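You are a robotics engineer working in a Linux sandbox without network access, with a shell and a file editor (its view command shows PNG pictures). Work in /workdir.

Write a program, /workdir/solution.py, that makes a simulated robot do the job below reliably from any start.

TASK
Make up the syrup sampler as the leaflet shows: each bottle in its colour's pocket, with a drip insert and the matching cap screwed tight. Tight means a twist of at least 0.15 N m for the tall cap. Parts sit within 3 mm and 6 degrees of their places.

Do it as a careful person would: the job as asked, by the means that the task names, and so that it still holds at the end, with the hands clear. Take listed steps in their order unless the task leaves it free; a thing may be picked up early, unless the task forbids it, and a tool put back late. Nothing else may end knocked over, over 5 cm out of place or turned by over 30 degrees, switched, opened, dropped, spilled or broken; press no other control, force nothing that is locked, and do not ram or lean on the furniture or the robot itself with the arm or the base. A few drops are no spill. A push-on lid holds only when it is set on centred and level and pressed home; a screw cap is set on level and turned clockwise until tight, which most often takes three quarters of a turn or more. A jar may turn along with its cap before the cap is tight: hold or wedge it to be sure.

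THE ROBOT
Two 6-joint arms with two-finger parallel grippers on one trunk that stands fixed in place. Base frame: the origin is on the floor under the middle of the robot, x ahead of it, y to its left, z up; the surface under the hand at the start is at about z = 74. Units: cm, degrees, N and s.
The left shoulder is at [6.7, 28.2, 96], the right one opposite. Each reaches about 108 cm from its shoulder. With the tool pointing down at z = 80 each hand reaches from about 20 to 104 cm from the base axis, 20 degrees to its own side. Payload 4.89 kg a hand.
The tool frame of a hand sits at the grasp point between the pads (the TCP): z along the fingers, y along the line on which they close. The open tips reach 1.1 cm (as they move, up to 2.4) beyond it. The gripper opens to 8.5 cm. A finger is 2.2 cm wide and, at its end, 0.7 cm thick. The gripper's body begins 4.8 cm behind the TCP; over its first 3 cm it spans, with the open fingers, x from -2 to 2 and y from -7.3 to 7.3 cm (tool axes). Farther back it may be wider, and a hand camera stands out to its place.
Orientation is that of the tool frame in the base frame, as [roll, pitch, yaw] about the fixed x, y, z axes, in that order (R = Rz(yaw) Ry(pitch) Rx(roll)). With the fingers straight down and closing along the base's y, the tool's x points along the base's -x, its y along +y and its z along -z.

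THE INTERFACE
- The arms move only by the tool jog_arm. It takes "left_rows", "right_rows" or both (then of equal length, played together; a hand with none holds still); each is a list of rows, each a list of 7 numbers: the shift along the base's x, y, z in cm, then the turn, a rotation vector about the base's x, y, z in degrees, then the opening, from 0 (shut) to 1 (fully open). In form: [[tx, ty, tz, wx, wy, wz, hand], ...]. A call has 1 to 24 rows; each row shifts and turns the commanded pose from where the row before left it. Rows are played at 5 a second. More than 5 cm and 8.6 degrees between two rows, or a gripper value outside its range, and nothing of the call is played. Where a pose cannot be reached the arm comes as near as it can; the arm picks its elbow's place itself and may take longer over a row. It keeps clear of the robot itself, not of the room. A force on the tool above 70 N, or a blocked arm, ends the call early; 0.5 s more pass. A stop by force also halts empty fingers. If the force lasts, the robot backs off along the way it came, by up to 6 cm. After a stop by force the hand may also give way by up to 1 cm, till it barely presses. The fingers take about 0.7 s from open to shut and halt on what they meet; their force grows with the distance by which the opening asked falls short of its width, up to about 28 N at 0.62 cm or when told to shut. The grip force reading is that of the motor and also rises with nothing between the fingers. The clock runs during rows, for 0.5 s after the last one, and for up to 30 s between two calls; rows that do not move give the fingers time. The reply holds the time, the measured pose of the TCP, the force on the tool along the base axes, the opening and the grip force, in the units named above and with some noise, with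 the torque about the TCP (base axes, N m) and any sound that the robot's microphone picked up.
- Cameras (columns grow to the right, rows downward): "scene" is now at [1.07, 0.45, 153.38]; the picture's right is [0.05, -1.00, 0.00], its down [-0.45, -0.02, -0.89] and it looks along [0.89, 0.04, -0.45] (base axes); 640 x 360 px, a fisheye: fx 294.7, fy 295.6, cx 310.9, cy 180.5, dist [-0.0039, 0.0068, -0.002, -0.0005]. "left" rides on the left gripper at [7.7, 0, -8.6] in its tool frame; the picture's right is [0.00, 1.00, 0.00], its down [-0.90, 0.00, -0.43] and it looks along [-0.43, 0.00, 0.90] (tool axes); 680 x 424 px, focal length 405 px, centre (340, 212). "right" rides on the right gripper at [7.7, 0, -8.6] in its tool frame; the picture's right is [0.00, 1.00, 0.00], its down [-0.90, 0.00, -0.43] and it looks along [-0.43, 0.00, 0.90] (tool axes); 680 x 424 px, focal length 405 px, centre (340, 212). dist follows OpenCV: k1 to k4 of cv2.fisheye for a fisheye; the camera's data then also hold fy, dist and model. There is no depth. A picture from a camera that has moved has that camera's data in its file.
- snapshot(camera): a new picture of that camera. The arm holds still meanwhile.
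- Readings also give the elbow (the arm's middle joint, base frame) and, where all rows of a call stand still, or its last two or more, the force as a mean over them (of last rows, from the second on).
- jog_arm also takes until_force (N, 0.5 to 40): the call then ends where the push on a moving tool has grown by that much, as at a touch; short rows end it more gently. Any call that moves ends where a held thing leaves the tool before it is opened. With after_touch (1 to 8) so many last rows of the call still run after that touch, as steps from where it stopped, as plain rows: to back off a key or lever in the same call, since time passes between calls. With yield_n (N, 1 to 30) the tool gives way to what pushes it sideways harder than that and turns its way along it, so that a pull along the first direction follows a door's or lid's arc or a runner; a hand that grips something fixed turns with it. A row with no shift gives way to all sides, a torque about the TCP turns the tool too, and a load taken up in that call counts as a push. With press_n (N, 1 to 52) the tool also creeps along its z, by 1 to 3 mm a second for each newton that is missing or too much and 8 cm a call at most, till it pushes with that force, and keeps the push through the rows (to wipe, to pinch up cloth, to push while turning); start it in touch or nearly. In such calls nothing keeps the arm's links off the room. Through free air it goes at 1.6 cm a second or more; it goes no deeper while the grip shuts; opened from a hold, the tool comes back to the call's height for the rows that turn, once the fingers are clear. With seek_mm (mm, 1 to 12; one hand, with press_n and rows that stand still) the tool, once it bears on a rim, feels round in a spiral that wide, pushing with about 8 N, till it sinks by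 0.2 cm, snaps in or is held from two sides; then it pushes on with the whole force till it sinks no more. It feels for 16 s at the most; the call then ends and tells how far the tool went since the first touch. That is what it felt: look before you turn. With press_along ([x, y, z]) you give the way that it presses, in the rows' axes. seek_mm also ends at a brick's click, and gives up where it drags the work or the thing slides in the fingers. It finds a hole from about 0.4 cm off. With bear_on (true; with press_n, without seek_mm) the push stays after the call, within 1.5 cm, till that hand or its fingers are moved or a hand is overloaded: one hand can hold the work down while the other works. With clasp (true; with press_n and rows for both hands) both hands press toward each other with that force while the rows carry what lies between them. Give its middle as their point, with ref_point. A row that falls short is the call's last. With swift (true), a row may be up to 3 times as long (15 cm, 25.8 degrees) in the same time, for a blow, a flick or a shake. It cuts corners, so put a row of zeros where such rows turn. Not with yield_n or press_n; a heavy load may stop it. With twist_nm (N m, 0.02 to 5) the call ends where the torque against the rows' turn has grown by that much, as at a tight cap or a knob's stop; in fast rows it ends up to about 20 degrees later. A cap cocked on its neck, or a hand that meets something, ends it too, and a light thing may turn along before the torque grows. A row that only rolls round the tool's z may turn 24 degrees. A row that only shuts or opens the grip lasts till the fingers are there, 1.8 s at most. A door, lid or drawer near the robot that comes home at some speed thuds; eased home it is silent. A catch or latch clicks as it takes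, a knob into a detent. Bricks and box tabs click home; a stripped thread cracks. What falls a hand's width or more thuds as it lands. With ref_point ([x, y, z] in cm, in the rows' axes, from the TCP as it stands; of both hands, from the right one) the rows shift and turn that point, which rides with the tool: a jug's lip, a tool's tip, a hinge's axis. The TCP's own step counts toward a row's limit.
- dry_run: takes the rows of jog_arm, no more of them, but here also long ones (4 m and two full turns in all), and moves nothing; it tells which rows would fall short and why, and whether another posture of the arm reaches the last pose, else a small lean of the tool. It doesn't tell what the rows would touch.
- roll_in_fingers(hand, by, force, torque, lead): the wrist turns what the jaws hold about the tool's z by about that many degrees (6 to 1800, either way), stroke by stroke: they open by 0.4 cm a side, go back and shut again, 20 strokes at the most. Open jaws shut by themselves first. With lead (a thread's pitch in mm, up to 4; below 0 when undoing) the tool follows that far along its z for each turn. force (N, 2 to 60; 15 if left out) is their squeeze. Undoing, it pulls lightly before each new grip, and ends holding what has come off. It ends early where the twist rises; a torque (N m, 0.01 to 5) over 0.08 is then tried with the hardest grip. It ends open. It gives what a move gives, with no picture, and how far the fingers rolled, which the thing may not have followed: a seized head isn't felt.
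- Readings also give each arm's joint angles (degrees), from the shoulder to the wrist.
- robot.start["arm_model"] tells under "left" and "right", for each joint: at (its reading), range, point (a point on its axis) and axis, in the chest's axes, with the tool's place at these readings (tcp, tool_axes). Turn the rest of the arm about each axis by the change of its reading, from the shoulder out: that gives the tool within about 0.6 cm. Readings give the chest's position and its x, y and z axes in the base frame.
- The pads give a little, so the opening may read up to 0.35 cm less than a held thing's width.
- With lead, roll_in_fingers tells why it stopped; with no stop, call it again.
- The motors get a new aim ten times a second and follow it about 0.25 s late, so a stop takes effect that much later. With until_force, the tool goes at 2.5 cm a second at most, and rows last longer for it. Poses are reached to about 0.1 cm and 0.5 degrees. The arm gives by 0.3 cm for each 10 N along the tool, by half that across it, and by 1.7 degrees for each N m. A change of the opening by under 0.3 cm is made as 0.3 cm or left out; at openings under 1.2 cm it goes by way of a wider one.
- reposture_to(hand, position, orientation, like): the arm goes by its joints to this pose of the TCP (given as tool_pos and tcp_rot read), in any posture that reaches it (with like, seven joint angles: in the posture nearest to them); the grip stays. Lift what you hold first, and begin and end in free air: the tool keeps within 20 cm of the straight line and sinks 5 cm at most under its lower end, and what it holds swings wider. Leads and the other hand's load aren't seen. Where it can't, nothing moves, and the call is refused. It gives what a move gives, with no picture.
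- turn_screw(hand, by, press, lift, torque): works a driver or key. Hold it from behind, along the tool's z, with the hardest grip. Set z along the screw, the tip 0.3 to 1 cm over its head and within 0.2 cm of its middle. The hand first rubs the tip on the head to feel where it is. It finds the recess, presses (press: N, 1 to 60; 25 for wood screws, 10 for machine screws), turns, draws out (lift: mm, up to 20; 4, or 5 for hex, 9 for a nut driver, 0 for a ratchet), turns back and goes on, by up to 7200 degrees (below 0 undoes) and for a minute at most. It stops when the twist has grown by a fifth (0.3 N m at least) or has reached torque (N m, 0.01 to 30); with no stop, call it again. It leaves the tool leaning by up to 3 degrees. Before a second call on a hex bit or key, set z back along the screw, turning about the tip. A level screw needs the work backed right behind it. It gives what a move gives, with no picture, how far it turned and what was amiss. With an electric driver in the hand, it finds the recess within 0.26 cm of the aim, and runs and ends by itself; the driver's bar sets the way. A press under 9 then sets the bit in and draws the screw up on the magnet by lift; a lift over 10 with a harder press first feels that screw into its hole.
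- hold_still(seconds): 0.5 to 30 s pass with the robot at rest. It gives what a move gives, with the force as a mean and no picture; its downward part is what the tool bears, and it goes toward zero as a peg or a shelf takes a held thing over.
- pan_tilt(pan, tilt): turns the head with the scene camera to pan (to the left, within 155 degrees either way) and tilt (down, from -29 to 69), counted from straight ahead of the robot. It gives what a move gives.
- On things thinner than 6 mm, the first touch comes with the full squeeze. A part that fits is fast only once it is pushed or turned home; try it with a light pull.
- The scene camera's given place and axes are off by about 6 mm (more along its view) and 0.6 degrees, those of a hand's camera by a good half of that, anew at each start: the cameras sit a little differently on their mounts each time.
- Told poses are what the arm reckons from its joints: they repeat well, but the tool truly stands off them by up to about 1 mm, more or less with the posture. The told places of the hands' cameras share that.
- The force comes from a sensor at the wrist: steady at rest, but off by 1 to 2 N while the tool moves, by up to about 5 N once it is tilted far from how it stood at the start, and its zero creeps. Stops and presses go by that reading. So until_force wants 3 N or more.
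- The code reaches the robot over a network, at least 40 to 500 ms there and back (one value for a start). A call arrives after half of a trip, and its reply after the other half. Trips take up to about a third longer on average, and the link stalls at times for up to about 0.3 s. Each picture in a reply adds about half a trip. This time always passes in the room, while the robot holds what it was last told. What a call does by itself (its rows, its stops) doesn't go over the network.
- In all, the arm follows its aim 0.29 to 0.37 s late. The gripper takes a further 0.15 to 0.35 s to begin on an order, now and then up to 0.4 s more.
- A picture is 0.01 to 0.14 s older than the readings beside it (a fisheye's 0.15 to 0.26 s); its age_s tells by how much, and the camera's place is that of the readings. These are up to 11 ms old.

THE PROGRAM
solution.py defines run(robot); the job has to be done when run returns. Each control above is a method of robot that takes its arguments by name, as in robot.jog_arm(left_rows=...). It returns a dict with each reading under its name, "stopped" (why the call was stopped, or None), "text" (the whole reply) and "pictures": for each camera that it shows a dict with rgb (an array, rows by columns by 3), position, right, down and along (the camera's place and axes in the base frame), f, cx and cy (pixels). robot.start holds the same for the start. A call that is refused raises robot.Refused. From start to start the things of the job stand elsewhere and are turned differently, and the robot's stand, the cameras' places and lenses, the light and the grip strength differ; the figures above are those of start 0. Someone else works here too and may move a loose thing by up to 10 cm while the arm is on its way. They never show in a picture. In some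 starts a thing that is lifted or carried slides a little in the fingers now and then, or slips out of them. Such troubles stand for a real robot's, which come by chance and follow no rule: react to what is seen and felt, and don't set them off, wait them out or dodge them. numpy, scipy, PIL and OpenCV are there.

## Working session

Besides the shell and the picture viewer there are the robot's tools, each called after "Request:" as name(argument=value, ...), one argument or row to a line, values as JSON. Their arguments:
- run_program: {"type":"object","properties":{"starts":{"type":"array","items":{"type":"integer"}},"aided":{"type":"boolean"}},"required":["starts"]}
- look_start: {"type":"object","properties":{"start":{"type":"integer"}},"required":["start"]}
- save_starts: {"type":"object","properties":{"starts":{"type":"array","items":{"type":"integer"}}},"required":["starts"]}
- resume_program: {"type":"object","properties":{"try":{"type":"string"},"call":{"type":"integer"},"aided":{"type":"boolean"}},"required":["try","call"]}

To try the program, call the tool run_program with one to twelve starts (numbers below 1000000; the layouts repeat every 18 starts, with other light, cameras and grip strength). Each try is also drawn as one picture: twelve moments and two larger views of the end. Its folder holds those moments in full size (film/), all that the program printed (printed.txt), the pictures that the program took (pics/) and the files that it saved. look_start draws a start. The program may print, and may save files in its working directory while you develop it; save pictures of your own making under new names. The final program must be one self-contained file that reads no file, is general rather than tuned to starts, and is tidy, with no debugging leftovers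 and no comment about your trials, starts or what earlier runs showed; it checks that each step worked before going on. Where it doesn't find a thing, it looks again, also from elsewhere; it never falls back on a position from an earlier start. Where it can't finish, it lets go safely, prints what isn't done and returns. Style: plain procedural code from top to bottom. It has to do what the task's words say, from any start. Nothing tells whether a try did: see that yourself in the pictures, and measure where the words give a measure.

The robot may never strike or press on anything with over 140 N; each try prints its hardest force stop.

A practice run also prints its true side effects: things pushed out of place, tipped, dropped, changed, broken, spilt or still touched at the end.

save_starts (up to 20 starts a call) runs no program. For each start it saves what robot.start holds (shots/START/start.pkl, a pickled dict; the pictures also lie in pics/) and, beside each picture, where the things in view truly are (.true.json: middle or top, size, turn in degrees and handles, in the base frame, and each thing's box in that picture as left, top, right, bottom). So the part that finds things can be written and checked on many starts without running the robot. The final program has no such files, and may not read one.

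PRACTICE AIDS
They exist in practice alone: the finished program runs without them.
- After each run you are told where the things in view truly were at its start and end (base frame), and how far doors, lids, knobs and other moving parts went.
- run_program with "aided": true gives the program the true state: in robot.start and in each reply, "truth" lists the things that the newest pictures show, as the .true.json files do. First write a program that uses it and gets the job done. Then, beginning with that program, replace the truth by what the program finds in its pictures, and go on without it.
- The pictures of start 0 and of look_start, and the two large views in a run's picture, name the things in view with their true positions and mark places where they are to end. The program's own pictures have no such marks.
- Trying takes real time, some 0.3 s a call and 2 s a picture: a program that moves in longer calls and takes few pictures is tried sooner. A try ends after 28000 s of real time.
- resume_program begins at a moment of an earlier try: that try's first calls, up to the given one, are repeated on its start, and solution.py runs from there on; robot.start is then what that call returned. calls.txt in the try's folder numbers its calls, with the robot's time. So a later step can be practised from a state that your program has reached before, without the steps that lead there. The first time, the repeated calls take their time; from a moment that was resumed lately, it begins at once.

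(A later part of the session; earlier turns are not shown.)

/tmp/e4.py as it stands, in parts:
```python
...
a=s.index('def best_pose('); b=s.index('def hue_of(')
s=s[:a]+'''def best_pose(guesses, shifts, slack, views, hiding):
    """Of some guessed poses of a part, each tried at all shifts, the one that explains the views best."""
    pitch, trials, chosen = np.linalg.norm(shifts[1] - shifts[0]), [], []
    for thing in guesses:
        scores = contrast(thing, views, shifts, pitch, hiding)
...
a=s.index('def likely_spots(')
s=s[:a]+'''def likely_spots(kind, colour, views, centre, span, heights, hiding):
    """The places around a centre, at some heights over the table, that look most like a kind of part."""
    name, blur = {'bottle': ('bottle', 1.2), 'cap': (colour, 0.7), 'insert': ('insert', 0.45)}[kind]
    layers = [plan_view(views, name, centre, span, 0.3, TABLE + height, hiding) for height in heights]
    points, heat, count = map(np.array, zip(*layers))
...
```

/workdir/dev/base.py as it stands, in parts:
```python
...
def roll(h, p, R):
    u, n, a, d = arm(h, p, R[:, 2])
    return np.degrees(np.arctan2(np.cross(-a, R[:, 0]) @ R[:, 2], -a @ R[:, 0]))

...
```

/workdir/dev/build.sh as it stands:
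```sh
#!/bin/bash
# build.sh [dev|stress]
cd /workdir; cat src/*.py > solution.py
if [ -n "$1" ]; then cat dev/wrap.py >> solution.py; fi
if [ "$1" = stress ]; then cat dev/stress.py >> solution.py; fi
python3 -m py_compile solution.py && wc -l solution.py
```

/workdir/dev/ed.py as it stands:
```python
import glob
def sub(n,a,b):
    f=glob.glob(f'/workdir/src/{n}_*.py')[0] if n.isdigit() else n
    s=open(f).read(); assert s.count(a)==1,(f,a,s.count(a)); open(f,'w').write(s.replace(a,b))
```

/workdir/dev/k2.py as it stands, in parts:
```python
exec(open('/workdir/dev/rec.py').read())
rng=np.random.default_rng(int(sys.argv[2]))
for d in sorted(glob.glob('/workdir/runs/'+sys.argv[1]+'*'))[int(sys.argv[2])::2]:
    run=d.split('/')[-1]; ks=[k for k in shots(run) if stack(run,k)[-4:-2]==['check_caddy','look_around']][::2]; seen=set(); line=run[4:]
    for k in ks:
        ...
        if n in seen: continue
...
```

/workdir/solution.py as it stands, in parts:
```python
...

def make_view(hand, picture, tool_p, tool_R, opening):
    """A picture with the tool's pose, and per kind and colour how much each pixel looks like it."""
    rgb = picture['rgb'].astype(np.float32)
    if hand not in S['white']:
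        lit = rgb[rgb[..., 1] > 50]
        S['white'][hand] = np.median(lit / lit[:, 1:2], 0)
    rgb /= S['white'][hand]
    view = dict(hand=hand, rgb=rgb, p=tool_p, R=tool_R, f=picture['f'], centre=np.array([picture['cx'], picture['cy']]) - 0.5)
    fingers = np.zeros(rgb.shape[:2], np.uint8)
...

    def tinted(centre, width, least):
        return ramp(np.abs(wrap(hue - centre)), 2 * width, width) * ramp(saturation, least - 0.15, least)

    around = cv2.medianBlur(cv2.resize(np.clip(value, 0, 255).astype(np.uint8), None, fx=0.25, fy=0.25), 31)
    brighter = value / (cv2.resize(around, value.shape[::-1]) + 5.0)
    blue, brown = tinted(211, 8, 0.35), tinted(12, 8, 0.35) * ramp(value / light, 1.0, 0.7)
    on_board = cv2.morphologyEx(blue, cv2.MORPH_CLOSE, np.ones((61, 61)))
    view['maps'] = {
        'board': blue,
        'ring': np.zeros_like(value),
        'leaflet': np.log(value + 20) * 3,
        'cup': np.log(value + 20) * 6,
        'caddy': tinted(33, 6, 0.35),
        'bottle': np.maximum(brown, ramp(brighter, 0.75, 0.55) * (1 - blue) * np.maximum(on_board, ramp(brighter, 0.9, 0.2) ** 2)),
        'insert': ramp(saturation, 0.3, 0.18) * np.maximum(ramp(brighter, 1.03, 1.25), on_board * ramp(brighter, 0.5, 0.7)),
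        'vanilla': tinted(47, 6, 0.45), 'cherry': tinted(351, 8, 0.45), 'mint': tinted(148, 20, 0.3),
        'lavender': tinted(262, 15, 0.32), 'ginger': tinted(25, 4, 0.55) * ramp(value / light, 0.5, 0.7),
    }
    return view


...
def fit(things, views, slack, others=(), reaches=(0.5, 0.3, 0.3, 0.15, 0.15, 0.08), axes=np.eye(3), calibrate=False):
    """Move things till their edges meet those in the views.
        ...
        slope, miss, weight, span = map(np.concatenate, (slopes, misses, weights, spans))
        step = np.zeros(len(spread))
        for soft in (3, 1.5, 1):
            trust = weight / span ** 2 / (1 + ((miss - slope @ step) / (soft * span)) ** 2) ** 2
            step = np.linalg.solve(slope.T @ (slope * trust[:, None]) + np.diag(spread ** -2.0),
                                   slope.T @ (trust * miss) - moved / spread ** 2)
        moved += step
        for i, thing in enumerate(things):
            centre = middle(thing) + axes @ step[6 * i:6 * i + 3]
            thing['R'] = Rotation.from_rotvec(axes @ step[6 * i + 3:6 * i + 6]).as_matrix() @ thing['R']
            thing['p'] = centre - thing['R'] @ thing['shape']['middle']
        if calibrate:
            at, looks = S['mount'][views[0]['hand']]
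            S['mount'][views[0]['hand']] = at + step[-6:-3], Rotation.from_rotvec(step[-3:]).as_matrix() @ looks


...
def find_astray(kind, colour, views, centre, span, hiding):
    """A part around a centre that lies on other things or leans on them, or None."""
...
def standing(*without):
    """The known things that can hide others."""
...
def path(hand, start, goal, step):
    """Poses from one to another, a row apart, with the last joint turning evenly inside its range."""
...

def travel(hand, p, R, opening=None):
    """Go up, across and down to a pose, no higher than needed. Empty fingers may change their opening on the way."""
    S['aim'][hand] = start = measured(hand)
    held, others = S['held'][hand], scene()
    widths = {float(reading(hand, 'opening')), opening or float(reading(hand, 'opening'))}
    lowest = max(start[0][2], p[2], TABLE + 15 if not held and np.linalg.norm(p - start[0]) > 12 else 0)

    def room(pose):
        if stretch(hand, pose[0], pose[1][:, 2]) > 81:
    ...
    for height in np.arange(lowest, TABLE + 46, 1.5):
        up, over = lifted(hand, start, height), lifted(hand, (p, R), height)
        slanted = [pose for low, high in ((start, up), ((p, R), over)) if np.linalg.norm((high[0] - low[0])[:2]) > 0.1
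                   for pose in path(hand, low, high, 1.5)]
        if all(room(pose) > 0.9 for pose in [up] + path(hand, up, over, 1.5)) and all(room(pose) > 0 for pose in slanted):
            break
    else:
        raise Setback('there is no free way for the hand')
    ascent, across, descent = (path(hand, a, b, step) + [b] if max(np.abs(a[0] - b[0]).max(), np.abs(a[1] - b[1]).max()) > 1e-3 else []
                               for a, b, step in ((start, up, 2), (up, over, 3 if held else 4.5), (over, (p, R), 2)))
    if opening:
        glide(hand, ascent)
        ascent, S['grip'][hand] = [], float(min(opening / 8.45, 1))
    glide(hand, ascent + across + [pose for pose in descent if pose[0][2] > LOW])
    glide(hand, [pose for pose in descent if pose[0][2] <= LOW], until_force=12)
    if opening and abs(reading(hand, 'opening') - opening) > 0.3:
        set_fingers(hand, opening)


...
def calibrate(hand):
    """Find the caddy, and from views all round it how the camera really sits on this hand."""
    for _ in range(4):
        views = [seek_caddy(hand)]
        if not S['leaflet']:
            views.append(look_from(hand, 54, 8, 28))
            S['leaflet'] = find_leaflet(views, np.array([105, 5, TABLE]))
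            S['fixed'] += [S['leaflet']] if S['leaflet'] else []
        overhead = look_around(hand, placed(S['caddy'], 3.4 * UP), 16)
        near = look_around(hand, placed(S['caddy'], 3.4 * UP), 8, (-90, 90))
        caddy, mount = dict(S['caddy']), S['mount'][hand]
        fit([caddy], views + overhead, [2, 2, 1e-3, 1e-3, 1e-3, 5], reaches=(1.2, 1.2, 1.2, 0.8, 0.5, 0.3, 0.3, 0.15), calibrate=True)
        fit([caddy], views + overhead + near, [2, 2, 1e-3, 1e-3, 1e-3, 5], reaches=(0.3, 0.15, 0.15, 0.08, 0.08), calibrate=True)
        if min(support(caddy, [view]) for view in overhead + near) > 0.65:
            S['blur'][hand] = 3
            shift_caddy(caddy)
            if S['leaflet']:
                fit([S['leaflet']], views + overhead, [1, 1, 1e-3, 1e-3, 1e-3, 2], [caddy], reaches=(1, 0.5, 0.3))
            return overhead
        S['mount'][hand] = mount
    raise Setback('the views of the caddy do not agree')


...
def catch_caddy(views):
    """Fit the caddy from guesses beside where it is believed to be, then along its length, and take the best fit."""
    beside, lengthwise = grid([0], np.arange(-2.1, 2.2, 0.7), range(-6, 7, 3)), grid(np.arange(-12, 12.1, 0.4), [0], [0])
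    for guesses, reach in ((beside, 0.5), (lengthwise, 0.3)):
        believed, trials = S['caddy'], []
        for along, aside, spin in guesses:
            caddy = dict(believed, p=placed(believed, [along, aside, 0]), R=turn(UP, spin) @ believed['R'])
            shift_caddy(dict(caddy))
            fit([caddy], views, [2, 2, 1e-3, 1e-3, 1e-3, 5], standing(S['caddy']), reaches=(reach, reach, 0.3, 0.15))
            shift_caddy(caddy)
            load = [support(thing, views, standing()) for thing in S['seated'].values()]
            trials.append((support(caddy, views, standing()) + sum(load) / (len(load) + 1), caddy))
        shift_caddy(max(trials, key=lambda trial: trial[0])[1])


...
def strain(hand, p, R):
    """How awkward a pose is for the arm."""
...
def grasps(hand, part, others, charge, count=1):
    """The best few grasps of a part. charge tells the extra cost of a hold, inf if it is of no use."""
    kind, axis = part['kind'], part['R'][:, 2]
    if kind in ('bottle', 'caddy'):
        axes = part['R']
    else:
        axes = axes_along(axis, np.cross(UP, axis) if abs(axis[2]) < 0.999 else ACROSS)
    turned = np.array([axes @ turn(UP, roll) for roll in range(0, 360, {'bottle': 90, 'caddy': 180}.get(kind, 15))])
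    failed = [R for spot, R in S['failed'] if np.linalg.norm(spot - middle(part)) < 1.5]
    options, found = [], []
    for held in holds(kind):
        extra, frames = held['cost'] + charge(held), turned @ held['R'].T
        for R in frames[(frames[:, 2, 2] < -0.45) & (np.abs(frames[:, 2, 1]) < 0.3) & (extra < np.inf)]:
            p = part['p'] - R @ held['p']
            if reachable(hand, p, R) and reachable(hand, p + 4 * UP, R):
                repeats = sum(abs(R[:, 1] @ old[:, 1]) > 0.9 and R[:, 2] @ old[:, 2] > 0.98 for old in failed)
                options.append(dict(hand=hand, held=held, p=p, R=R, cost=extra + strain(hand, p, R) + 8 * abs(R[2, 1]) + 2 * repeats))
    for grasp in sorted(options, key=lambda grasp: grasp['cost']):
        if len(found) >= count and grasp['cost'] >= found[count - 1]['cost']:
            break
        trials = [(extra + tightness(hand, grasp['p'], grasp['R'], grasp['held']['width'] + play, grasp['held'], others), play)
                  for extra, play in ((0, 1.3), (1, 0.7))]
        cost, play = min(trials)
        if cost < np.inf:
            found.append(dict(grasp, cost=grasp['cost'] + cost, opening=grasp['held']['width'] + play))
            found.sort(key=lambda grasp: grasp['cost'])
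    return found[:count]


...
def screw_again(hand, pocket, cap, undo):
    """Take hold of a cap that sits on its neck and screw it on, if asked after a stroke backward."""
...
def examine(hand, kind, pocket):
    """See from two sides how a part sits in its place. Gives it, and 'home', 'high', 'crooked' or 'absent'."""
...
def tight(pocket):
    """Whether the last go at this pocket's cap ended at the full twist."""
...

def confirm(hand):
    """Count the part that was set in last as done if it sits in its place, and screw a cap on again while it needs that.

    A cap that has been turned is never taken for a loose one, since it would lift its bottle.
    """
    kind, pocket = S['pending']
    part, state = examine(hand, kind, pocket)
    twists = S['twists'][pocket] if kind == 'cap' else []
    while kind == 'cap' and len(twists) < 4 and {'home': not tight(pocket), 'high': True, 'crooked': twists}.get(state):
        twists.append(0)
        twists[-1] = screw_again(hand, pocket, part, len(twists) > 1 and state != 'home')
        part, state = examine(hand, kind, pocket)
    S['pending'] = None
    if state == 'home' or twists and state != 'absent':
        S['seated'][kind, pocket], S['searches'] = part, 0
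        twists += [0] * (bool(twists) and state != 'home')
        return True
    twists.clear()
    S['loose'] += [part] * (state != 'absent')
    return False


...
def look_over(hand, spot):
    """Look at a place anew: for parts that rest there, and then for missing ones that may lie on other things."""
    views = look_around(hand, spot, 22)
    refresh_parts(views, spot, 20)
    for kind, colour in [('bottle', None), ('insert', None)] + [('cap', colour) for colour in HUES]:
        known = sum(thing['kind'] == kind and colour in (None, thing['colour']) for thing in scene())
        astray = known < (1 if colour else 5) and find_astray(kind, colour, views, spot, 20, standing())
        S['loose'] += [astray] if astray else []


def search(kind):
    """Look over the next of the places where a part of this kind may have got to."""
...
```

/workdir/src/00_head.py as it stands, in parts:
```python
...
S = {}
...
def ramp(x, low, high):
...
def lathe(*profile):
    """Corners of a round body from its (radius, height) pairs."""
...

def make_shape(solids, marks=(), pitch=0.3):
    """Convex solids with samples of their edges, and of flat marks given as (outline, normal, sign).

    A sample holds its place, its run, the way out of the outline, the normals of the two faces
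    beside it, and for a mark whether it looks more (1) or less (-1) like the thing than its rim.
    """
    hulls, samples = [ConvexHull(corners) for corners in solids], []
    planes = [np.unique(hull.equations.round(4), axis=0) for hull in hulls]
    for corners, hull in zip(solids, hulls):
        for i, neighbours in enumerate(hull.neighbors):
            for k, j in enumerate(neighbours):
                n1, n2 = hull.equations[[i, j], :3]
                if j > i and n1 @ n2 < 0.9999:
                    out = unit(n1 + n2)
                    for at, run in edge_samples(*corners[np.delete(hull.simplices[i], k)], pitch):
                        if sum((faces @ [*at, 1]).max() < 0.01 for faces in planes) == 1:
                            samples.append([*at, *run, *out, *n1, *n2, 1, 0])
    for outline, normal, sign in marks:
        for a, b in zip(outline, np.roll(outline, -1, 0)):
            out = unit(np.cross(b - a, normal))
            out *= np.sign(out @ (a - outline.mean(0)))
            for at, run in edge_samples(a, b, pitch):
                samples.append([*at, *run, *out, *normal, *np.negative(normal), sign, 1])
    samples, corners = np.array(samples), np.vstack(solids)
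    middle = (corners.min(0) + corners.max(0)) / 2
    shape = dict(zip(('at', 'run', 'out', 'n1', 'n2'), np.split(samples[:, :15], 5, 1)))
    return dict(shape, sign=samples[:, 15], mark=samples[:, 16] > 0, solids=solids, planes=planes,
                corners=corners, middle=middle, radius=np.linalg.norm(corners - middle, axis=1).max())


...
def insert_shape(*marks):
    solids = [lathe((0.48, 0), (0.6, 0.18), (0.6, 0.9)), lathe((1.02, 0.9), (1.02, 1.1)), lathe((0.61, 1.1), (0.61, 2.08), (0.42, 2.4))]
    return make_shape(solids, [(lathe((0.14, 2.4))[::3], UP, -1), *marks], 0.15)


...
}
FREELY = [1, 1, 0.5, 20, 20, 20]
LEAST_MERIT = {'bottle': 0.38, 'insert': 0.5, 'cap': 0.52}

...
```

```bash
cd /workdir && cat > /tmp/e.py <<'E'
exec(open('/workdir/dev/ed.py').read())
def cut(n,a,b,new):
    f=glob.glob(f'/workdir/src/{n}_*.py')[0]; s=open(f).read(); i=s.index(a); j=s.index(b,i) if b else len(s); open(f,'w').write(s[:i]+new+s[j:])
def within(n,func,pairs):
    import re
    f=glob.glob(f'/workdir/src/{n}_*.py')[0]; s=open(f).read(); i=s.index(f'def {func}('); j=s.index('\n\n\n',i); b=s[i:j]
    for x,y in pairs:
        assert re.search(x,b),(func,x); b=re.sub(x,y,b)
    open(f,'w').write(s[:i]+b+s[j:])
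cut('60','def confirm(hand):',None,'''def needs_turning(pocket, state):
    """Whether a cap that shows in this state is to be screwed on once more."""
    goes = len(S['twists'][pocket])
    return goes < 4 and (state == 'high' or state == 'home' and not tight(pocket) or state == 'crooked' and goes > 0)


def confirm(hand):
    """Count the part that was set in last as done if it sits in its place, and screw a cap on while it needs that.

    A cap that has been turned is never taken for a loose one, since it would lift its bottle.
    """
    kind, pocket = S['pending']
    part, state = examine(hand, kind, pocket)
    twists = S['twists'][pocket] if kind == 'cap' else []
    while kind == 'cap' and needs_turning(pocket, state):
        undo = bool(twists) and state != 'home'
        twists.append(0)
        twists[-1] = screw_again(hand, pocket, part, undo)
        part, state = examine(hand, kind, pocket)
    S['pending'] = None
    if state == 'absent':
        twists.clear()
    elif state == 'home' or twists:
        S['seated'][kind, pocket], S['searches'] = part, 0
        if state != 'home':
            twists[-1] = 0
    else:
        S['loose'].append(part)
    return (kind, pocket) in S['seated']


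''')
sub('70',"""        astray = known < (1 if colour else 5) and find_astray(kind, colour, views, spot, 20, standing())
        S['loose'] += [astray] if astray else []
""","""        astray = known < (1 if colour else 5) and find_astray(kind, colour, views, spot, 20, standing())
        if astray:
            S['loose'].append(astray)
""")
sub('00',"""lathe((1.02, 0.9), (1.02, 1.1)), lathe((0.61, 1.1), (0.61, 2.08), (0.42, 2.4))]""","""lathe((1.02, 0.9), (1.02, 1.1)),
              lathe((0.61, 1.1), (0.61, 2.08), (0.42, 2.4))]""")
sub('10',"""    view['maps'] = {""","""    dark = ramp(brighter, 0.75, 0.55) * (1 - blue) * np.maximum(on_board, ramp(brighter, 0.9, 0.2) ** 2)
    view['maps'] = {""")
sub('10',"np.maximum(brown, ramp(brighter, 0.75, 0.55) * (1 - blue) * np.maximum(on_board, ramp(brighter, 0.9, 0.2) ** 2)),","np.maximum(brown, dark),")
cut('30',"    ascent, across, descent = (","    if opening:\n","""    ascent, across, descent = leg(hand, start, up, 2), leg(hand, up, over, 3 if held else 4.5), leg(hand, over, (p, R), 2)
""")
sub('30','''def travel(hand''','''def leg(hand, start, goal, step):
    """The poses of one stretch of a way, with a rest at its end; none if it has no length."""
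    moves = any(np.abs(a - b).max() > 1e-3 for a, b in zip(start, goal))
    return path(hand, start, goal, step) + [goal] if moves else []


def travel(hand''')
sub('40',"""        fit([caddy], views + overhead, [2, 2, 1e-3, 1e-3, 1e-3, 5], reaches=(1.2, 1.2, 1.2, 0.8, 0.5, 0.3, 0.3, 0.15), calibrate=True)
        fit([caddy], views + overhead + near, [2, 2, 1e-3, 1e-3, 1e-3, 5], reaches=(0.3, 0.15, 0.15, 0.08, 0.08), calibrate=True)
""","""        fit([caddy], views + overhead, SLIDING, reaches=(1.2, 1.2, 1.2, 0.8, 0.5, 0.3, 0.3, 0.15), with_mount=True)
        fit([caddy], views + overhead + near, SLIDING, reaches=(0.3, 0.15, 0.15, 0.08, 0.08), with_mount=True)
""")
sub('40',"fit([caddy], views, [2, 2, 1e-3, 1e-3, 1e-3, 5], standing(","fit([caddy], views, SLIDING, standing(")
sub('00',"FREELY = [1, 1, 0.5, 20, 20, 20]\n","""
# How far a fit may shift and turn a thing: a part in any way, the caddy on the table only.
FREELY, SLIDING = [1, 1, 0.5, 20, 20, 20], [2, 2, 1e-3, 1e-3, 1e-3, 5]
""")
sub('50',"""                options.append(dict(hand=hand, held=held, p=p, R=R, cost=extra + strain(hand, p, R) + 8 * abs(R[2, 1]) + 2 * repeats))
""","""                cost = extra + strain(hand, p, R) + 8 * abs(R[2, 1]) + 2 * repeats
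                options.append(dict(hand=hand, held=held, p=p, R=R, cost=cost))
""")
within('10','fit',[(r'\bcalibrate\b','with_mount')])
within('10','make_view',[(r'\boutline\b','hull')])
within('10','outline',[(r'\blifted\b','proud'),(r"(?<!')\brun\b(?!')",'tangents')])
within('00','make_shape',[(r'for at, run in','for at, along in'),(r'\*run,','*along,'),(r'for outline, normal','for border, normal'),(r'zip\(outline, np.roll\(outline','zip(border, np.roll(border'),(r'outline\.mean','border.mean'),(r'    middle = ','    centre = '),(r'middle=middle','middle=centre'),(r'corners - middle','corners - centre')])
E
python3 /tmp/e.py && dev/build.sh && cat > dev/lint.py <<'E'
import ast,re,collections,builtins
s=open('/workdir/solution.py').read(); t=ast.parse(s)
names=collections.Counter(n.id for n in ast.walk(t) if isinstance(n,ast.Name) and isinstance(n.ctx,ast.Load))
top=[n.name for n in t.body if isinstance(n,(ast.FunctionDef,ast.ClassDef))]+[x.id for n in t.body if isinstance(n,ast.Assign) for x in ast.walk(n.targets[0]) if isinstance(x,ast.Name)]+[a.asname or a.name for n in t.body if isinstance(n,(ast.Import,ast.ImportFrom)) for a in n.names]
print('unused',[n for n in top if not names[n]],'longest',max(map(len,s.split('\n'))))
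for f in t.body:
    if isinstance(f,ast.FunctionDef):
        st={n.id for n in ast.walk(f) if isinstance(n,ast.Name) and isinstance(n.ctx,ast.Store)}|{a.arg for n in ast.walk(f) if isinstance(n,ast.arguments) for a in n.args+n.kwonlyargs+[x for x in (n.vararg,n.kwarg) if x]}|{n.name for n in ast.walk(f) if isinstance(n,(ast.FunctionDef,ast.ExceptHandler)) and n is not f and n.name}
        ld={n.id for n in ast.walk(f) if isinstance(n,ast.Name) and isinstance(n.ctx,ast.Load)}
        if st-ld-{'_'}: print(f.name,'unused locals',st-ld-{'_'})
        if ld-st-set(top)-set(dir(builtins)): print(f.name,'undefined',ld-st-set(top)-set(dir(builtins)))
        if st&set(top): print(f.name,'shadows',st&set(top))
E
python3 dev/lint.py; grep -n "calibrate=" src/* dev/wrap.py; sed -n '/^LEAST_MERIT/,+1p;/^# How far a fit/,+2p' src/00_head.py; timeout 200 python3 dev/t11.py 016_start12[02] 0; python3 dev/k2.py 018_start166 0; python3 dev/p3.py 018_start160 80 bottle | tail -12
```

```text
1901 solution.py
unused ['run'] longest 130
# How far a fit may shift and turn a thing: a part in any way, the caddy on the table only.
FREELY, SLIDING = [1, 1, 0.5, 20, 20, 20], [2, 2, 1e-3, 1e-3, 1e-3, 5]
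LEAST_MERIT = {'bottle': 0.38, 'insert': 0.5, 'cap': 0.52}
LEAST_MERIT = {'bottle': 0.38, 'insert': 0.5, 'cap': 0.52}

start120 L12 | l 5/5 11s min 0.67 cup 1 0 | r 10/10 9s min 0.69 0.82
start166 | 0: 0.93 0.93 0.93 | 2: 0.91 0.91 0.91 | 5: 0.89 0.88 0.89 | 6: 0.87 0.87 0.87 | 8: 0.83 0.83 0.83 6s
cherry [47.83 44.91 75.86] axis [ 0.04  1.   -0.02] x [ 0.01 -0.02 -1.  ] stretch [30.0, 85.6]
  left any [(2.8, 90, 3.6, 1), (2.9, 80, 3.6, 11), (3.0, 90, 3.6, 1)]
  left 0 [(5.6, 60, 3.6, 31), (5.9, 50, 3.6, 41), (5.9, 60, 3.6, 31)]
  left 90 [(2.8, 90, 3.6, 1), (2.9, 80, 3.6, 11), (3.0, 90, 3.6, 1)]
  right any [(3.3, 110, 3.6, 19), (3.6, 120, 3.6, 29), (3.7, 110, 3.6, 19)]
  right 0 []
  right 90 [(3.5, 110, 3.6, 19), (3.9, 110, 3.6, 19), (4.1, 120, 3.6, 29)]
 relays 0 False 0.0
 relays 1 True 0.2
 relays 2 True 0.4
 relays 3 True 0.5
```

```bash
cd /workdir && python3 - <<'E'
exec(open('/workdir/dev/ed.py').read())
sub('00',"5]\nLEAST_MERIT","5]\n\n# How well a part's pose has to explain the pictures for the part to count as seen.\nLEAST_MERIT")
E
dev/build.sh && python3 dev/lint.py && tail -3 solution.py && cp solution.py /tmp/final_v1.py
```

```text
1903 solution.py
unused ['run'] longest 130
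    for i in range(5):
        if ('cap', i) in S['seated'] and not tight(i):
            print(f'Not done: the cap of pocket {i + 1} may not be tight')
```

Request:
run_program(
  starts=[200,201,202,203,204,205,206,207,208],
)

```text
start 200: the program ran to its end; ended at 1681 s after 753 calls; force stops 0; side effects: none; picture: runs/019_start200/film.png
truly, at the start (base frame, cm): sampler caddy middle [75.9, 10.1, 75.7], turned -127.0 degrees; square vanilla bottle middle [75.8, 38.8, 79.1], turned 116.0 degrees; drip insert middle [82.8, -30.8, 76.0], turned -107.0 degrees; square cherry bottle middle [61.4, 30.0, 79.1], turned 166.0 degrees; drip insert middle [57.5, -30.4, 75.2], turned -159.0 degrees; square mint bottle middle [88.1, 41.8, 79.1], turned -144.0 degrees; drip insert middle [64.4, -32.7, 76.0], turned -161.0 degrees; square lavender bottle middle [65.3, 43.0, 79.1], turned 100.0 degrees; drip insert middle [69.7, -23.7, 76.0], turned -98.0 degrees; square ginger bottle middle [80.1, 31.1, 79.1], turned 89.0 degrees; drip insert middle [64.4, -13.7, 76.0], turned 123.0 degrees; tall cap middle [82.6, -21.9, 76.3], turned 68.0 degrees; tall cap middle [87.9, -33.1, 76.3], turned 22.0 degrees; tall cap middle [79.6, -16.6, 76.3], turned -107.0 degrees; tall cap middle [56.0, -21.8, 75.4], turned -87.0 degrees; cap board middle [75.0, -24.3, 74.9], turned -92.0 degrees
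truly, at the end (base frame, cm): sampler caddy middle [64.1, 3.9, 75.7], turned -118.0 degrees; square vanilla bottle middle [69.3, 13.8, 79.1], turned 59.0 degrees; square cherry bottle middle [66.7, 8.9, 79.1], turned 59.0 degrees; drip insert middle [69.3, 13.8, 83.7], turned -41.0 degrees; square mint bottle middle [64.1, 3.9, 79.1], turned -121.0 degrees; square lavender bottle middle [61.5, -1.0, 79.1], turned -31.0 degrees; drip insert middle [64.1, 3.9, 83.7], turned 164.0 degrees; square ginger bottle middle [58.9, -6.0, 79.1], turned -31.0 degrees; drip insert middle [58.9, -6.0, 83.7], turned 91.0 degrees; tall cap middle [69.3, 13.8, 83.7], turned -70.0 degrees; tall cap middle [66.7, 8.9, 83.7], turned -161.0 degrees; tall cap middle [64.1, 3.9, 83.7], turned 127.0 degrees; tall cap middle [61.5, -1.0, 83.7], turned -33.0 degrees; tall cap middle [58.9, -6.0, 83.7], turned 73.0 degrees
Setback: the part slipped out of the fingers

start 201: the program ran to its end; ended at 1747 s after 791 calls; force stops 0; side effects: none; picture: runs/019_start201/film.png
truly, at the start (base frame, cm): sampler caddy middle [71.7, 21.3, 75.7], turned -165.0 degrees; square vanilla bottle middle [81.3, 45.9, 79.1], turned -27.0 degrees; drip insert middle [50.9, -25.3, 74.9], turned 57.0 degrees; square cherry bottle middle [92.9, 46.3, 75.8], turned 114.0 degrees; drip insert middle [70.0, -7.4, 76.0], turned -107.0 degrees; square mint bottle middle [80.2, 38.0, 79.1], turned -46.0 degrees; drip insert middle [86.9, -8.6, 75.2], turned -89.0 degrees; square lavender bottle middle [64.7, 61.6, 76.3], turned 177.0 degrees; drip insert middle [74.2, -22.7, 76.0], turned 96.0 degrees; square ginger bottle middle [71.0, 45.5, 79.1], turned -56.0 degrees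; drip insert middle [81.0, -21.1, 76.0], turned 123.0 degrees; tall cap middle [64.4, -20.9, 76.3], turned -173.0 degrees; tall cap middle [78.7, -26.6, 76.3], turned 79.0 degrees; tall cap middle [88.9, -16.0, 75.4], turned -83.0 degrees; tall cap middle [51.0, -22.9, 75.4], turned -85.0 degrees; tall cap middle [72.7, -28.2, 76.3], turned 5.0 degrees
truly, at the end (base frame, cm): sampler caddy middle [65.5, 16.0, 75.7], turned 134.0 degrees; square vanilla bottle middle [73.4, 8.0, 79.1], turned 41.0 degrees; square cherry bottle middle [69.4, 12.0, 79.1], turned -139.0 degrees; square mint bottle middle [65.5, 16.0, 79.1], turned 41.0 degrees; square lavender bottle middle [61.6, 20.0, 79.1], turned 41.0 degrees; square ginger bottle middle [57.7, 24.0, 79.1], turned 41.0 degrees; tall cap middle [73.4, 8.0, 83.7], turned 0.0 degrees; tall cap middle [69.4, 12.0, 83.7], turned -108.0 degrees; tall cap middle [65.5, 16.0, 83.7], turned -81.0 degrees; tall cap middle [61.6, 20.0, 83.7], turned 131.0 degrees; tall cap middle [57.7, 24.0, 83.7], turned -165.0 degrees

start 202: the program ran to its end; ended at 1760 s after 724 calls; force stops 0; side effects: none; picture: runs/019_start202/film.png
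truly, at the start (base frame, cm): sampler caddy middle [80.8, 11.7, 75.7], turned 151.0 degrees; square vanilla bottle middle [82.0, 49.2, 79.1], turned -58.0 degrees; drip insert middle [85.1, -16.5, 76.0], turned 94.0 degrees; square cherry bottle middle [80.6, 34.6, 79.1], turned -116.0 degrees; drip insert middle [62.1, -23.6, 74.9], turned -99.0 degrees; square mint bottle middle [94.3, 48.9, 79.1], turned -129.0 degrees; drip insert middle [78.7, -7.6, 76.0], turned 75.0 degrees; square lavender bottle middle [67.4, 48.0, 79.1], turned -96.0 degrees; drip insert middle [92.4, -7.4, 76.0], turned -70.0 degrees; square ginger bottle middle [82.4, 41.0, 79.1], turned 60.0 degrees; drip insert middle [65.3, -11.9, 76.0], turned -8.0 degrees; tall cap middle [61.8, -18.5, 75.4], turned 83.0 degrees; tall cap middle [94.6, -15.4, 76.3], turned 96.0 degrees; tall cap middle [84.4, -7.5, 76.3], turned 96.0 degrees; tall cap middle [74.6, -16.5, 76.3], turned -20.0 degrees; tall cap middle [63.1, -7.0, 76.0], turned -59.0 degrees
truly, at the end (base frame, cm): sampler caddy middle [69.9, 10.1, 75.7], turned 121.0 degrees; square vanilla bottle middle [75.6, 0.5, 79.1], turned 27.0 degrees; square cherry bottle middle [72.7, 5.3, 79.1], turned -149.0 degrees; drip insert middle [72.7, 5.4, 83.7], turned 17.0 degrees; square mint bottle middle [69.9, 10.1, 79.1], turned -62.0 degrees; drip insert middle [67.1, 15.0, 83.7], turned -11.0 degrees; square lavender bottle middle [67.1, 15.0, 79.1], turned -153.0 degrees; drip insert middle [75.6, 0.5, 83.7], turned 31.0 degrees; square ginger bottle middle [64.2, 19.8, 79.1], turned 117.0 degrees; drip insert middle [69.9, 10.2, 83.7], turned -27.0 degrees; tall cap middle [75.6, 0.5, 83.7], turned -95.0 degrees; tall cap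 middle [72.7, 5.3, 83.7], turned -116.0 degrees; tall cap middle [69.9, 10.1, 83.7], turned -104.0 degrees; tall cap middle [67.1, 15.0, 83.7], turned 98.0 degrees; tall cap middle [64.2, 19.8, 83.7], turned -65.0 degrees
Setback: the cap is not where it was

start 203: the program ran to its end; ended at 1649 s after 730 calls; force stops 0; side effects: none; picture: runs/019_start203/film.png
truly, at the start (base frame, cm): sampler caddy middle [85.1, -1.2, 75.7], turned -31.0 degrees; square vanilla bottle middle [86.5, 28.5, 79.1], turned -179.0 degrees; drip insert middle [97.3, -34.7, 75.0], turned -110.0 degrees; square cherry bottle middle [67.2, 46.5, 75.8], turned 169.0 degrees; drip insert middle [95.3, -39.5, 76.0], turned 62.0 degrees; square mint bottle middle [93.4, 23.0, 79.1], turned -44.0 degrees; drip insert middle [66.4, -40.0, 76.0], turned -86.0 degrees; square lavender bottle middle [82.6, 18.7, 79.1], turned -134.0 degrees; drip insert middle [87.3, -30.9, 76.0], turned 158.0 degrees; square ginger bottle middle [86.8, 33.9, 79.1], turned -4.0 degrees; drip insert middle [82.0, -21.5, 75.0], turned 4.0 degrees; tall cap middle [70.5, -23.3, 76.3], turned 98.0 degrees; tall cap middle [80.9, -42.7, 76.3], turned -90.0 degrees; tall cap middle [96.0, -20.3, 75.4], turned -27.0 degrees; tall cap middle [91.9, -47.9, 75.4], turned -9.0 degrees; tall cap middle [71.9, -33.0, 76.3], turned -1.0 degrees
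truly, at the end (base frame, cm): sampler caddy middle [68.4, 1.1, 75.7], turned -71.0 degrees; square vanilla bottle middle [64.9, 11.7, 79.1], turned -75.0 degrees; square cherry bottle middle [66.6, 6.4, 79.1], turned 105.0 degrees; square mint bottle middle [68.4, 1.1, 79.1], turned -74.0 degrees; square lavender bottle middle [70.2, -4.2, 79.1], turned -75.0 degrees; square ginger bottle middle [72.0, -9.6, 79.1], turned 15.0 degrees; tall cap middle [64.9, 11.7, 83.7], turned -82.0 degrees; tall cap middle [66.6, 6.4, 83.7], turned 88.0 degrees; tall cap middle [68.4, 1.1, 83.7], turned 105.0 degrees; tall cap middle [70.2, -4.2, 83.7], turned 177.0 degrees; tall cap middle [72.0, -9.6, 83.7], turned 161.0 degrees

start 204: the program ran to its end; ended at 1410 s after 668 calls; force stops 0; side effects: none; picture: runs/019_start204/film.png
truly, at the start (base frame, cm): sampler caddy middle [75.5, 12.7, 75.7], turned -13.0 degrees; square vanilla bottle middle [89.7, 45.9, 79.1], turned -112.0 degrees; drip insert middle [76.1, -18.8, 76.0], turned -168.0 degrees; square cherry bottle middle [69.4, 42.1, 79.1], turned -63.0 degrees; drip insert middle [64.0, -7.6, 76.0], turned -36.0 degrees; square mint bottle middle [87.2, 40.5, 79.1], turned 0.0 degrees; drip insert middle [61.2, -16.3, 76.0], turned -159.0 degrees; square lavender bottle middle [78.9, 54.3, 79.1], turned 82.0 degrees; drip insert middle [87.2, -14.2, 76.0], turned 117.0 degrees; square ginger bottle middle [78.5, 40.1, 79.1], turned 167.0 degrees; drip insert middle [91.7, -10.9, 75.2], turned -78.0 degrees; tall cap middle [74.2, -27.8, 76.3], turned -74.0 degrees; tall cap middle [79.0, -7.8, 76.3], turned -136.0 degrees; tall cap middle [83.5, -4.5, 75.4], turned 3.0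 degrees; tall cap middle [82.2, -15.7, 76.3], turned -84.0 degrees; tall cap middle [67.7, -21.3, 76.3], turned -166.0 degrees
truly, at the end (base frame, cm): sampler caddy middle [68.5, 8.4, 75.7], turned -34.0 degrees; square vanilla bottle middle [59.2, 14.6, 79.1], turned -37.0 degrees; square cherry bottle middle [63.8, 11.5, 79.1], turned 53.0 degrees; drip insert middle [73.1, 5.3, 83.7], turned -131.0 degrees; square mint bottle middle [68.5, 8.4, 79.1], turned -37.0 degrees; square lavender bottle middle [73.1, 5.3, 79.1], turned 53.0 degrees; square ginger bottle middle [77.8, 2.2, 79.1], turned 143.0 degrees; tall cap middle [59.2, 14.6, 83.7], turned 112.0 degrees; tall cap middle [63.8, 11.5, 83.7], turned -10.0 degrees; tall cap middle [68.5, 8.4, 83.7], turned -128.0 degrees; tall cap middle [73.1, 5.3, 83.7], turned 117.0 degrees; tall cap middle [77.8, 2.2, 83.7], turned 6.0 degrees

start 205: the program ran to its end; ended at 1788 s after 808 calls; force stops 0; side effects: none; picture: runs/019_start205/film.png
truly, at the start (base frame, cm): sampler caddy middle [76.5, -1.7, 75.7], turned 68.0 degrees; square vanilla bottle middle [73.6, 39.1, 79.1], turned 99.0 degrees; drip insert middle [73.9, -30.5, 76.0], turned -40.0 degrees; square cherry bottle middle [63.8, 32.3, 79.1], turned 28.0 degrees; drip insert middle [58.7, -21.4, 76.0], turned 165.0 degrees; square mint bottle middle [81.0, 33.2, 79.1], turned -178.0 degrees; drip insert middle [65.6, -34.0, 76.0], turned 80.0 degrees; square lavender bottle middle [67.3, 42.3, 79.1], turned -69.0 degrees; drip insert middle [85.8, -28.4, 76.0], turned 122.0 degrees; square ginger bottle middle [75.3, 30.6, 79.1], turned -69.0 degrees; drip insert middle [72.6, -39.5, 76.0], turned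 -51.0 degrees; tall cap middle [56.5, -33.1, 76.3], turned 141.0 degrees; tall cap middle [89.7, -22.2, 75.4], turned 103.0 degrees; tall cap middle [69.5, -17.2, 75.4], turned 8.0 degrees; tall cap middle [89.6, -35.7, 75.4], turned 93.0 degrees; tall cap middle [80.6, -37.7, 76.3], turned 43.0 degrees
truly, at the end (base frame, cm): sampler caddy middle [66.9, -1.8, 75.7], turned 67.0 degrees; square vanilla bottle middle [62.5, -12.1, 79.1], turned -26.0 degrees; square cherry bottle middle [64.7, -6.9, 79.1], turned 64.0 degrees; square mint bottle middle [66.9, -1.8, 79.1], turned 64.0 degrees; square lavender bottle middle [69.2, 3.3, 79.1], turned -26.0 degrees; square ginger bottle middle [71.4, 8.5, 79.1], turned -26.0 degrees; tall cap middle [62.5, -12.1, 83.7], turned -68.0 degrees; tall cap middle [64.7, -6.9, 83.7], turned -23.0 degrees; tall cap middle [66.9, -1.8, 83.7], turned 123.0 degrees; tall cap middle [69.2, 3.3, 83.7], turned 59.0 degrees; tall cap middle [71.4, 8.5, 83.7], turned -151.0 degrees
Setback: the insert is not where it was

start 206: the program ran to its end; ended at 2034 s after 882 calls; force stops 1, the hardest at 70 N; side effects: none; picture: runs/019_start206/film.png
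truly, at the start (base frame, cm): sampler caddy middle [73.2, 12.1, 75.7], turned -3.0 degrees; square vanilla bottle middle [72.8, 39.7, 79.1], turned -13.0 degrees; drip insert middle [61.2, -36.3, 74.9], turned 126.0 degrees; square cherry bottle middle [65.8, 45.4, 79.1], turned -18.0 degrees; drip insert middle [56.5, -32.4, 76.0], turned -94.0 degrees; square mint bottle middle [84.6, 42.9, 79.1], turned -16.0 degrees; drip insert middle [62.1, -21.1, 76.0], turned 143.0 degrees; square lavender bottle middle [59.7, 42.3, 79.1], turned 166.0 degrees; drip insert middle [84.9, -37.4, 74.9], turned -39.0 degrees; square ginger bottle middle [72.4, 31.0, 79.1], turned 48.0 degrees; drip insert middle [79.5, -24.0, 76.0], turned 115.0 degrees; tall cap middle [72.7, -12.5, 76.3], turned 70.0 degrees; tall cap middle [66.0, -9.7, 75.4], turned 2.0 degrees; tall cap middle [73.7, -21.9, 76.3], turned -166.0 degrees; tall cap middle [77.6, -13.5, 76.3], turned -77.0 degrees; tall cap middle [59.7, -14.8, 76.3], turned 37.0 degrees
truly, at the end (base frame, cm): sampler caddy middle [65.4, 4.0, 75.7], turned 1.0 degrees; square vanilla bottle middle [54.2, 3.9, 79.1], turned 178.0 degrees; square cherry bottle middle [59.8, 3.9, 79.1], turned 177.0 degrees; square mint bottle middle [65.4, 4.0, 79.1], turned 178.0 degrees; tall cap middle [54.2, 3.9, 83.7], turned -120.0 degrees; tall cap middle [59.8, 3.9, 83.7], turned -138.0 degrees; tall cap middle [65.4, 4.0, 83.7], turned -40.0 degrees; tall cap middle [71.0, 4.0, 83.7], turned 59.0 degrees; tall cap middle [76.6, 4.1, 83.7], turned 154.0 degrees
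Setback: the part slipped out of the fingers
Setback: the part slipped out of the fingers
Setback: the fingers didn't close on the insert
Setback: the part in the fingers is not to be made out
Setback: the insert is not seated

start 207: the program ran to its end; ended at 1519 s after 688 calls; force stops 0; side effects: none; picture: runs/019_start207/film.png
truly, at the start (base frame, cm): sampler caddy middle [79.6, 2.6, 75.7], turned -22.0 degrees; square vanilla bottle middle [81.7, 39.1, 79.1], turned 61.0 degrees; drip insert middle [63.9, -37.5, 76.0], turned 136.0 degrees; square cherry bottle middle [66.8, 35.8, 79.1], turned 32.0 degrees; drip insert middle [92.0, -38.1, 76.0], turned 12.0 degrees; square mint bottle middle [91.9, 26.2, 79.1], turned 136.0 degrees; drip insert middle [74.5, -29.9, 76.0], turned 37.0 degrees; square lavender bottle middle [75.2, 35.5, 79.1], turned -95.0 degrees; drip insert middle [91.1, -25.9, 76.0], turned -169.0 degrees; square ginger bottle middle [81.5, 32.7, 79.1], turned 148.0 degrees; drip insert middle [78.2, -37.7, 76.0], turned 110.0 degrees; tall cap middle [77.6, -14.0, 75.4], turned -9.0 degrees; tall cap middle [89.3, -18.4, 76.3], turned 167.0 degrees; tall cap middle [63.3, -14.9, 75.4], turned 38.0 degrees; tall cap middle [73.2, -17.7, 76.3], turned -146.0 degrees; tall cap middle [81.3, -29.0, 76.3], turned 160.0 degrees
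truly, at the end (base frame, cm): sampler caddy middle [71.5, 7.0, 75.7], turned -52.0 degrees; square vanilla bottle middle [64.6, 15.9, 79.1], turned 125.0 degrees; square cherry bottle middle [68.0, 11.5, 79.1], turned 125.0 degrees; square mint bottle middle [71.5, 7.0, 79.1], turned 125.0 degrees; drip insert middle [78.4, -1.7, 83.7], turned 146.0 degrees; square lavender bottle middle [75.0, 2.6, 79.1], turned -145.0 degrees; square ginger bottle middle [78.4, -1.8, 79.1], turned 125.0 degrees; tall cap middle [64.6, 15.9, 83.7], turned -169.0 degrees; tall cap middle [68.0, 11.5, 83.7], turned -26.0 degrees; tall cap middle [71.5, 7.1, 83.7], turned -173.0 degrees; tall cap middle [75.0, 2.6, 83.7], turned -21.0 degrees; tall cap middle [78.4, -1.8, 83.7], turned -27.0 degrees

start 208: the program ran to its end; ended at 1502 s after 651 calls; force stops 0; side effects: none; picture: runs/019_start208/film.png
truly, at the start (base frame, cm): sampler caddy middle [77.8, 3.2, 75.7], turned 37.0 degrees; square vanilla bottle middle [86.1, 32.5, 79.1], turned -11.0 degrees; drip insert middle [73.0, -36.7, 76.0], turned 74.0 degrees; square cherry bottle middle [65.1, 35.3, 79.1], turned 27.0 degrees; drip insert middle [84.5, -37.7, 76.0], turned -6.0 degrees; square mint bottle middle [82.9, 25.9, 79.1], turned -111.0 degrees; drip insert middle [66.0, -23.6, 76.0], turned 66.0 degrees; square lavender bottle middle [83.7, 49.2, 75.8], turned 14.0 degrees; drip insert middle [60.9, -37.0, 76.0], turned -138.0 degrees; square ginger bottle middle [78.6, 32.8, 79.1], turned 32.0 degrees; drip insert middle [70.2, -16.8, 76.0], turned -159.0 degrees; tall cap middle [90.4, -27.0, 76.3], turned -122.0 degrees; tall cap middle [74.2, -29.8, 76.3], turned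 -55.0 degrees; tall cap middle [82.0, -26.9, 76.3], turned 136.0 degrees; tall cap middle [61.7, -31.1, 76.3], turned 17.0 degrees; tall cap middle [90.2, -37.0, 76.3], turned 75.0 degrees
truly, at the end (base frame, cm): sampler caddy middle [68.5, -3.4, 75.7], turned 27.0 degrees; square vanilla bottle middle [58.5, -8.4, 79.1], turned -156.0 degrees; square cherry bottle middle [63.5, -5.9, 79.1], turned 24.0 degrees; square mint bottle middle [68.5, -3.4, 79.1], turned -156.0 degrees; square lavender bottle middle [73.5, -0.8, 79.1], turned 114.0 degrees; square ginger bottle middle [78.5, 1.7, 79.1], turned 24.0 degrees; drip insert middle [78.5, 1.7, 83.7], turned -59.0 degrees; tall cap middle [58.5, -8.4, 83.7], turned 35.0 degrees; tall cap middle [63.5, -5.9, 83.7], turned 101.0 degrees; tall cap middle [68.5, -3.4, 83.7], turned -66.0 degrees; tall cap middle [73.5, -0.8, 83.7], turned 173.0 degrees; tall cap middle [78.5, 1.7, 83.7], turned -114.0 degrees
```

```bash
cd /workdir && ls runs/019_start206 runs/019_start206/film | head -30; ls runs/019_start206/pics | wc -l; grep -v -E '^[0-9]+ [0-9.]+ s (jog_arm|snapshot)$' runs/019_start206/calls.txt | head; python3 -c "
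import cv2;print(cv2.imread('/workdir/runs/019_start206/film.png').shape)"
```

```text
runs/019_start206:
calls.txt
film
film.png
pics
printed.txt
solution.py

runs/019_start206/film:
00_0s.png
01_48s.png
02_106s.png
03_199s.png
04_322s.png
05_503s.png
06_692s.png
07_906s.png
08_1123s.png
09_1389s.png
10_1714s.png
11_2034s.png
444
69 186.2 s hold_still
102 263.1 s hold_still
135 343.6 s hold_still
196 479.3 s hold_still
227 551.5 s hold_still
258 621.6 s hold_still
291 701.9 s hold_still
375 880.8 s hold_still
392 913.8 s hold_still
451 1039.6 s hold_still
(1000, 1280, 3)
```

View /workdir/runs/019_start206/film.png

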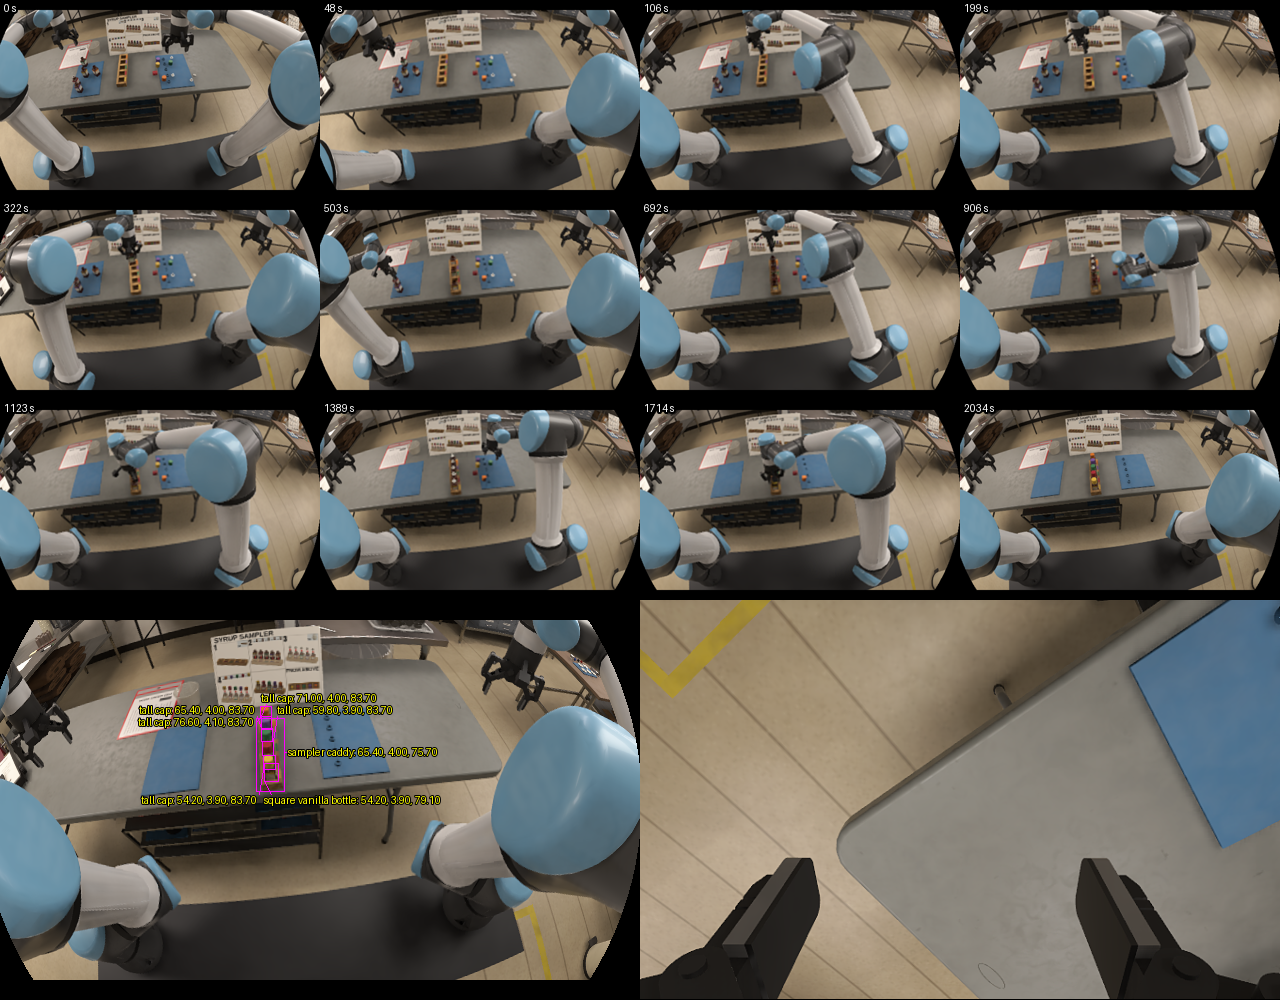

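```bash
cd /workdir && cat > dev/ends.py <<'E'
import sys,glob,cv2,numpy as np
# per run: the final scene picture (cropped) beside the last hand-camera picture
T=[]
for d in sorted(glob.glob('/workdir/runs/'+sys.argv[1]+'*')):
    a=cv2.imread(sorted(glob.glob(d+'/film/*.png'))[-1]); a=cv2.resize(a[50:210,130:450],(400,200),interpolation=cv2.INTER_CUBIC)
    P=sorted(glob.glob(d+'/pics/*.png'),key=lambda f:int(f.split('/')[-1].split('_')[0]))
    b=cv2.resize(cv2.imread(P[-3]),(320,200),interpolation=cv2.INTER_AREA); c=np.hstack([a,b])
    cv2.putText(c,d.split('start')[1],(4,20),0,.7,(0,255,255),2); T.append(c)
T+=[T[0]*0]*(len(T)%2)
cv2.imwrite('/workdir/tmp/a.png',np.vstack([np.hstack(T[i:i+2]) for i in range(0,len(T),2)]))
E
python3 dev/ends.py 019; dev/build.sh dev
```

```text
2036 solution.py
```

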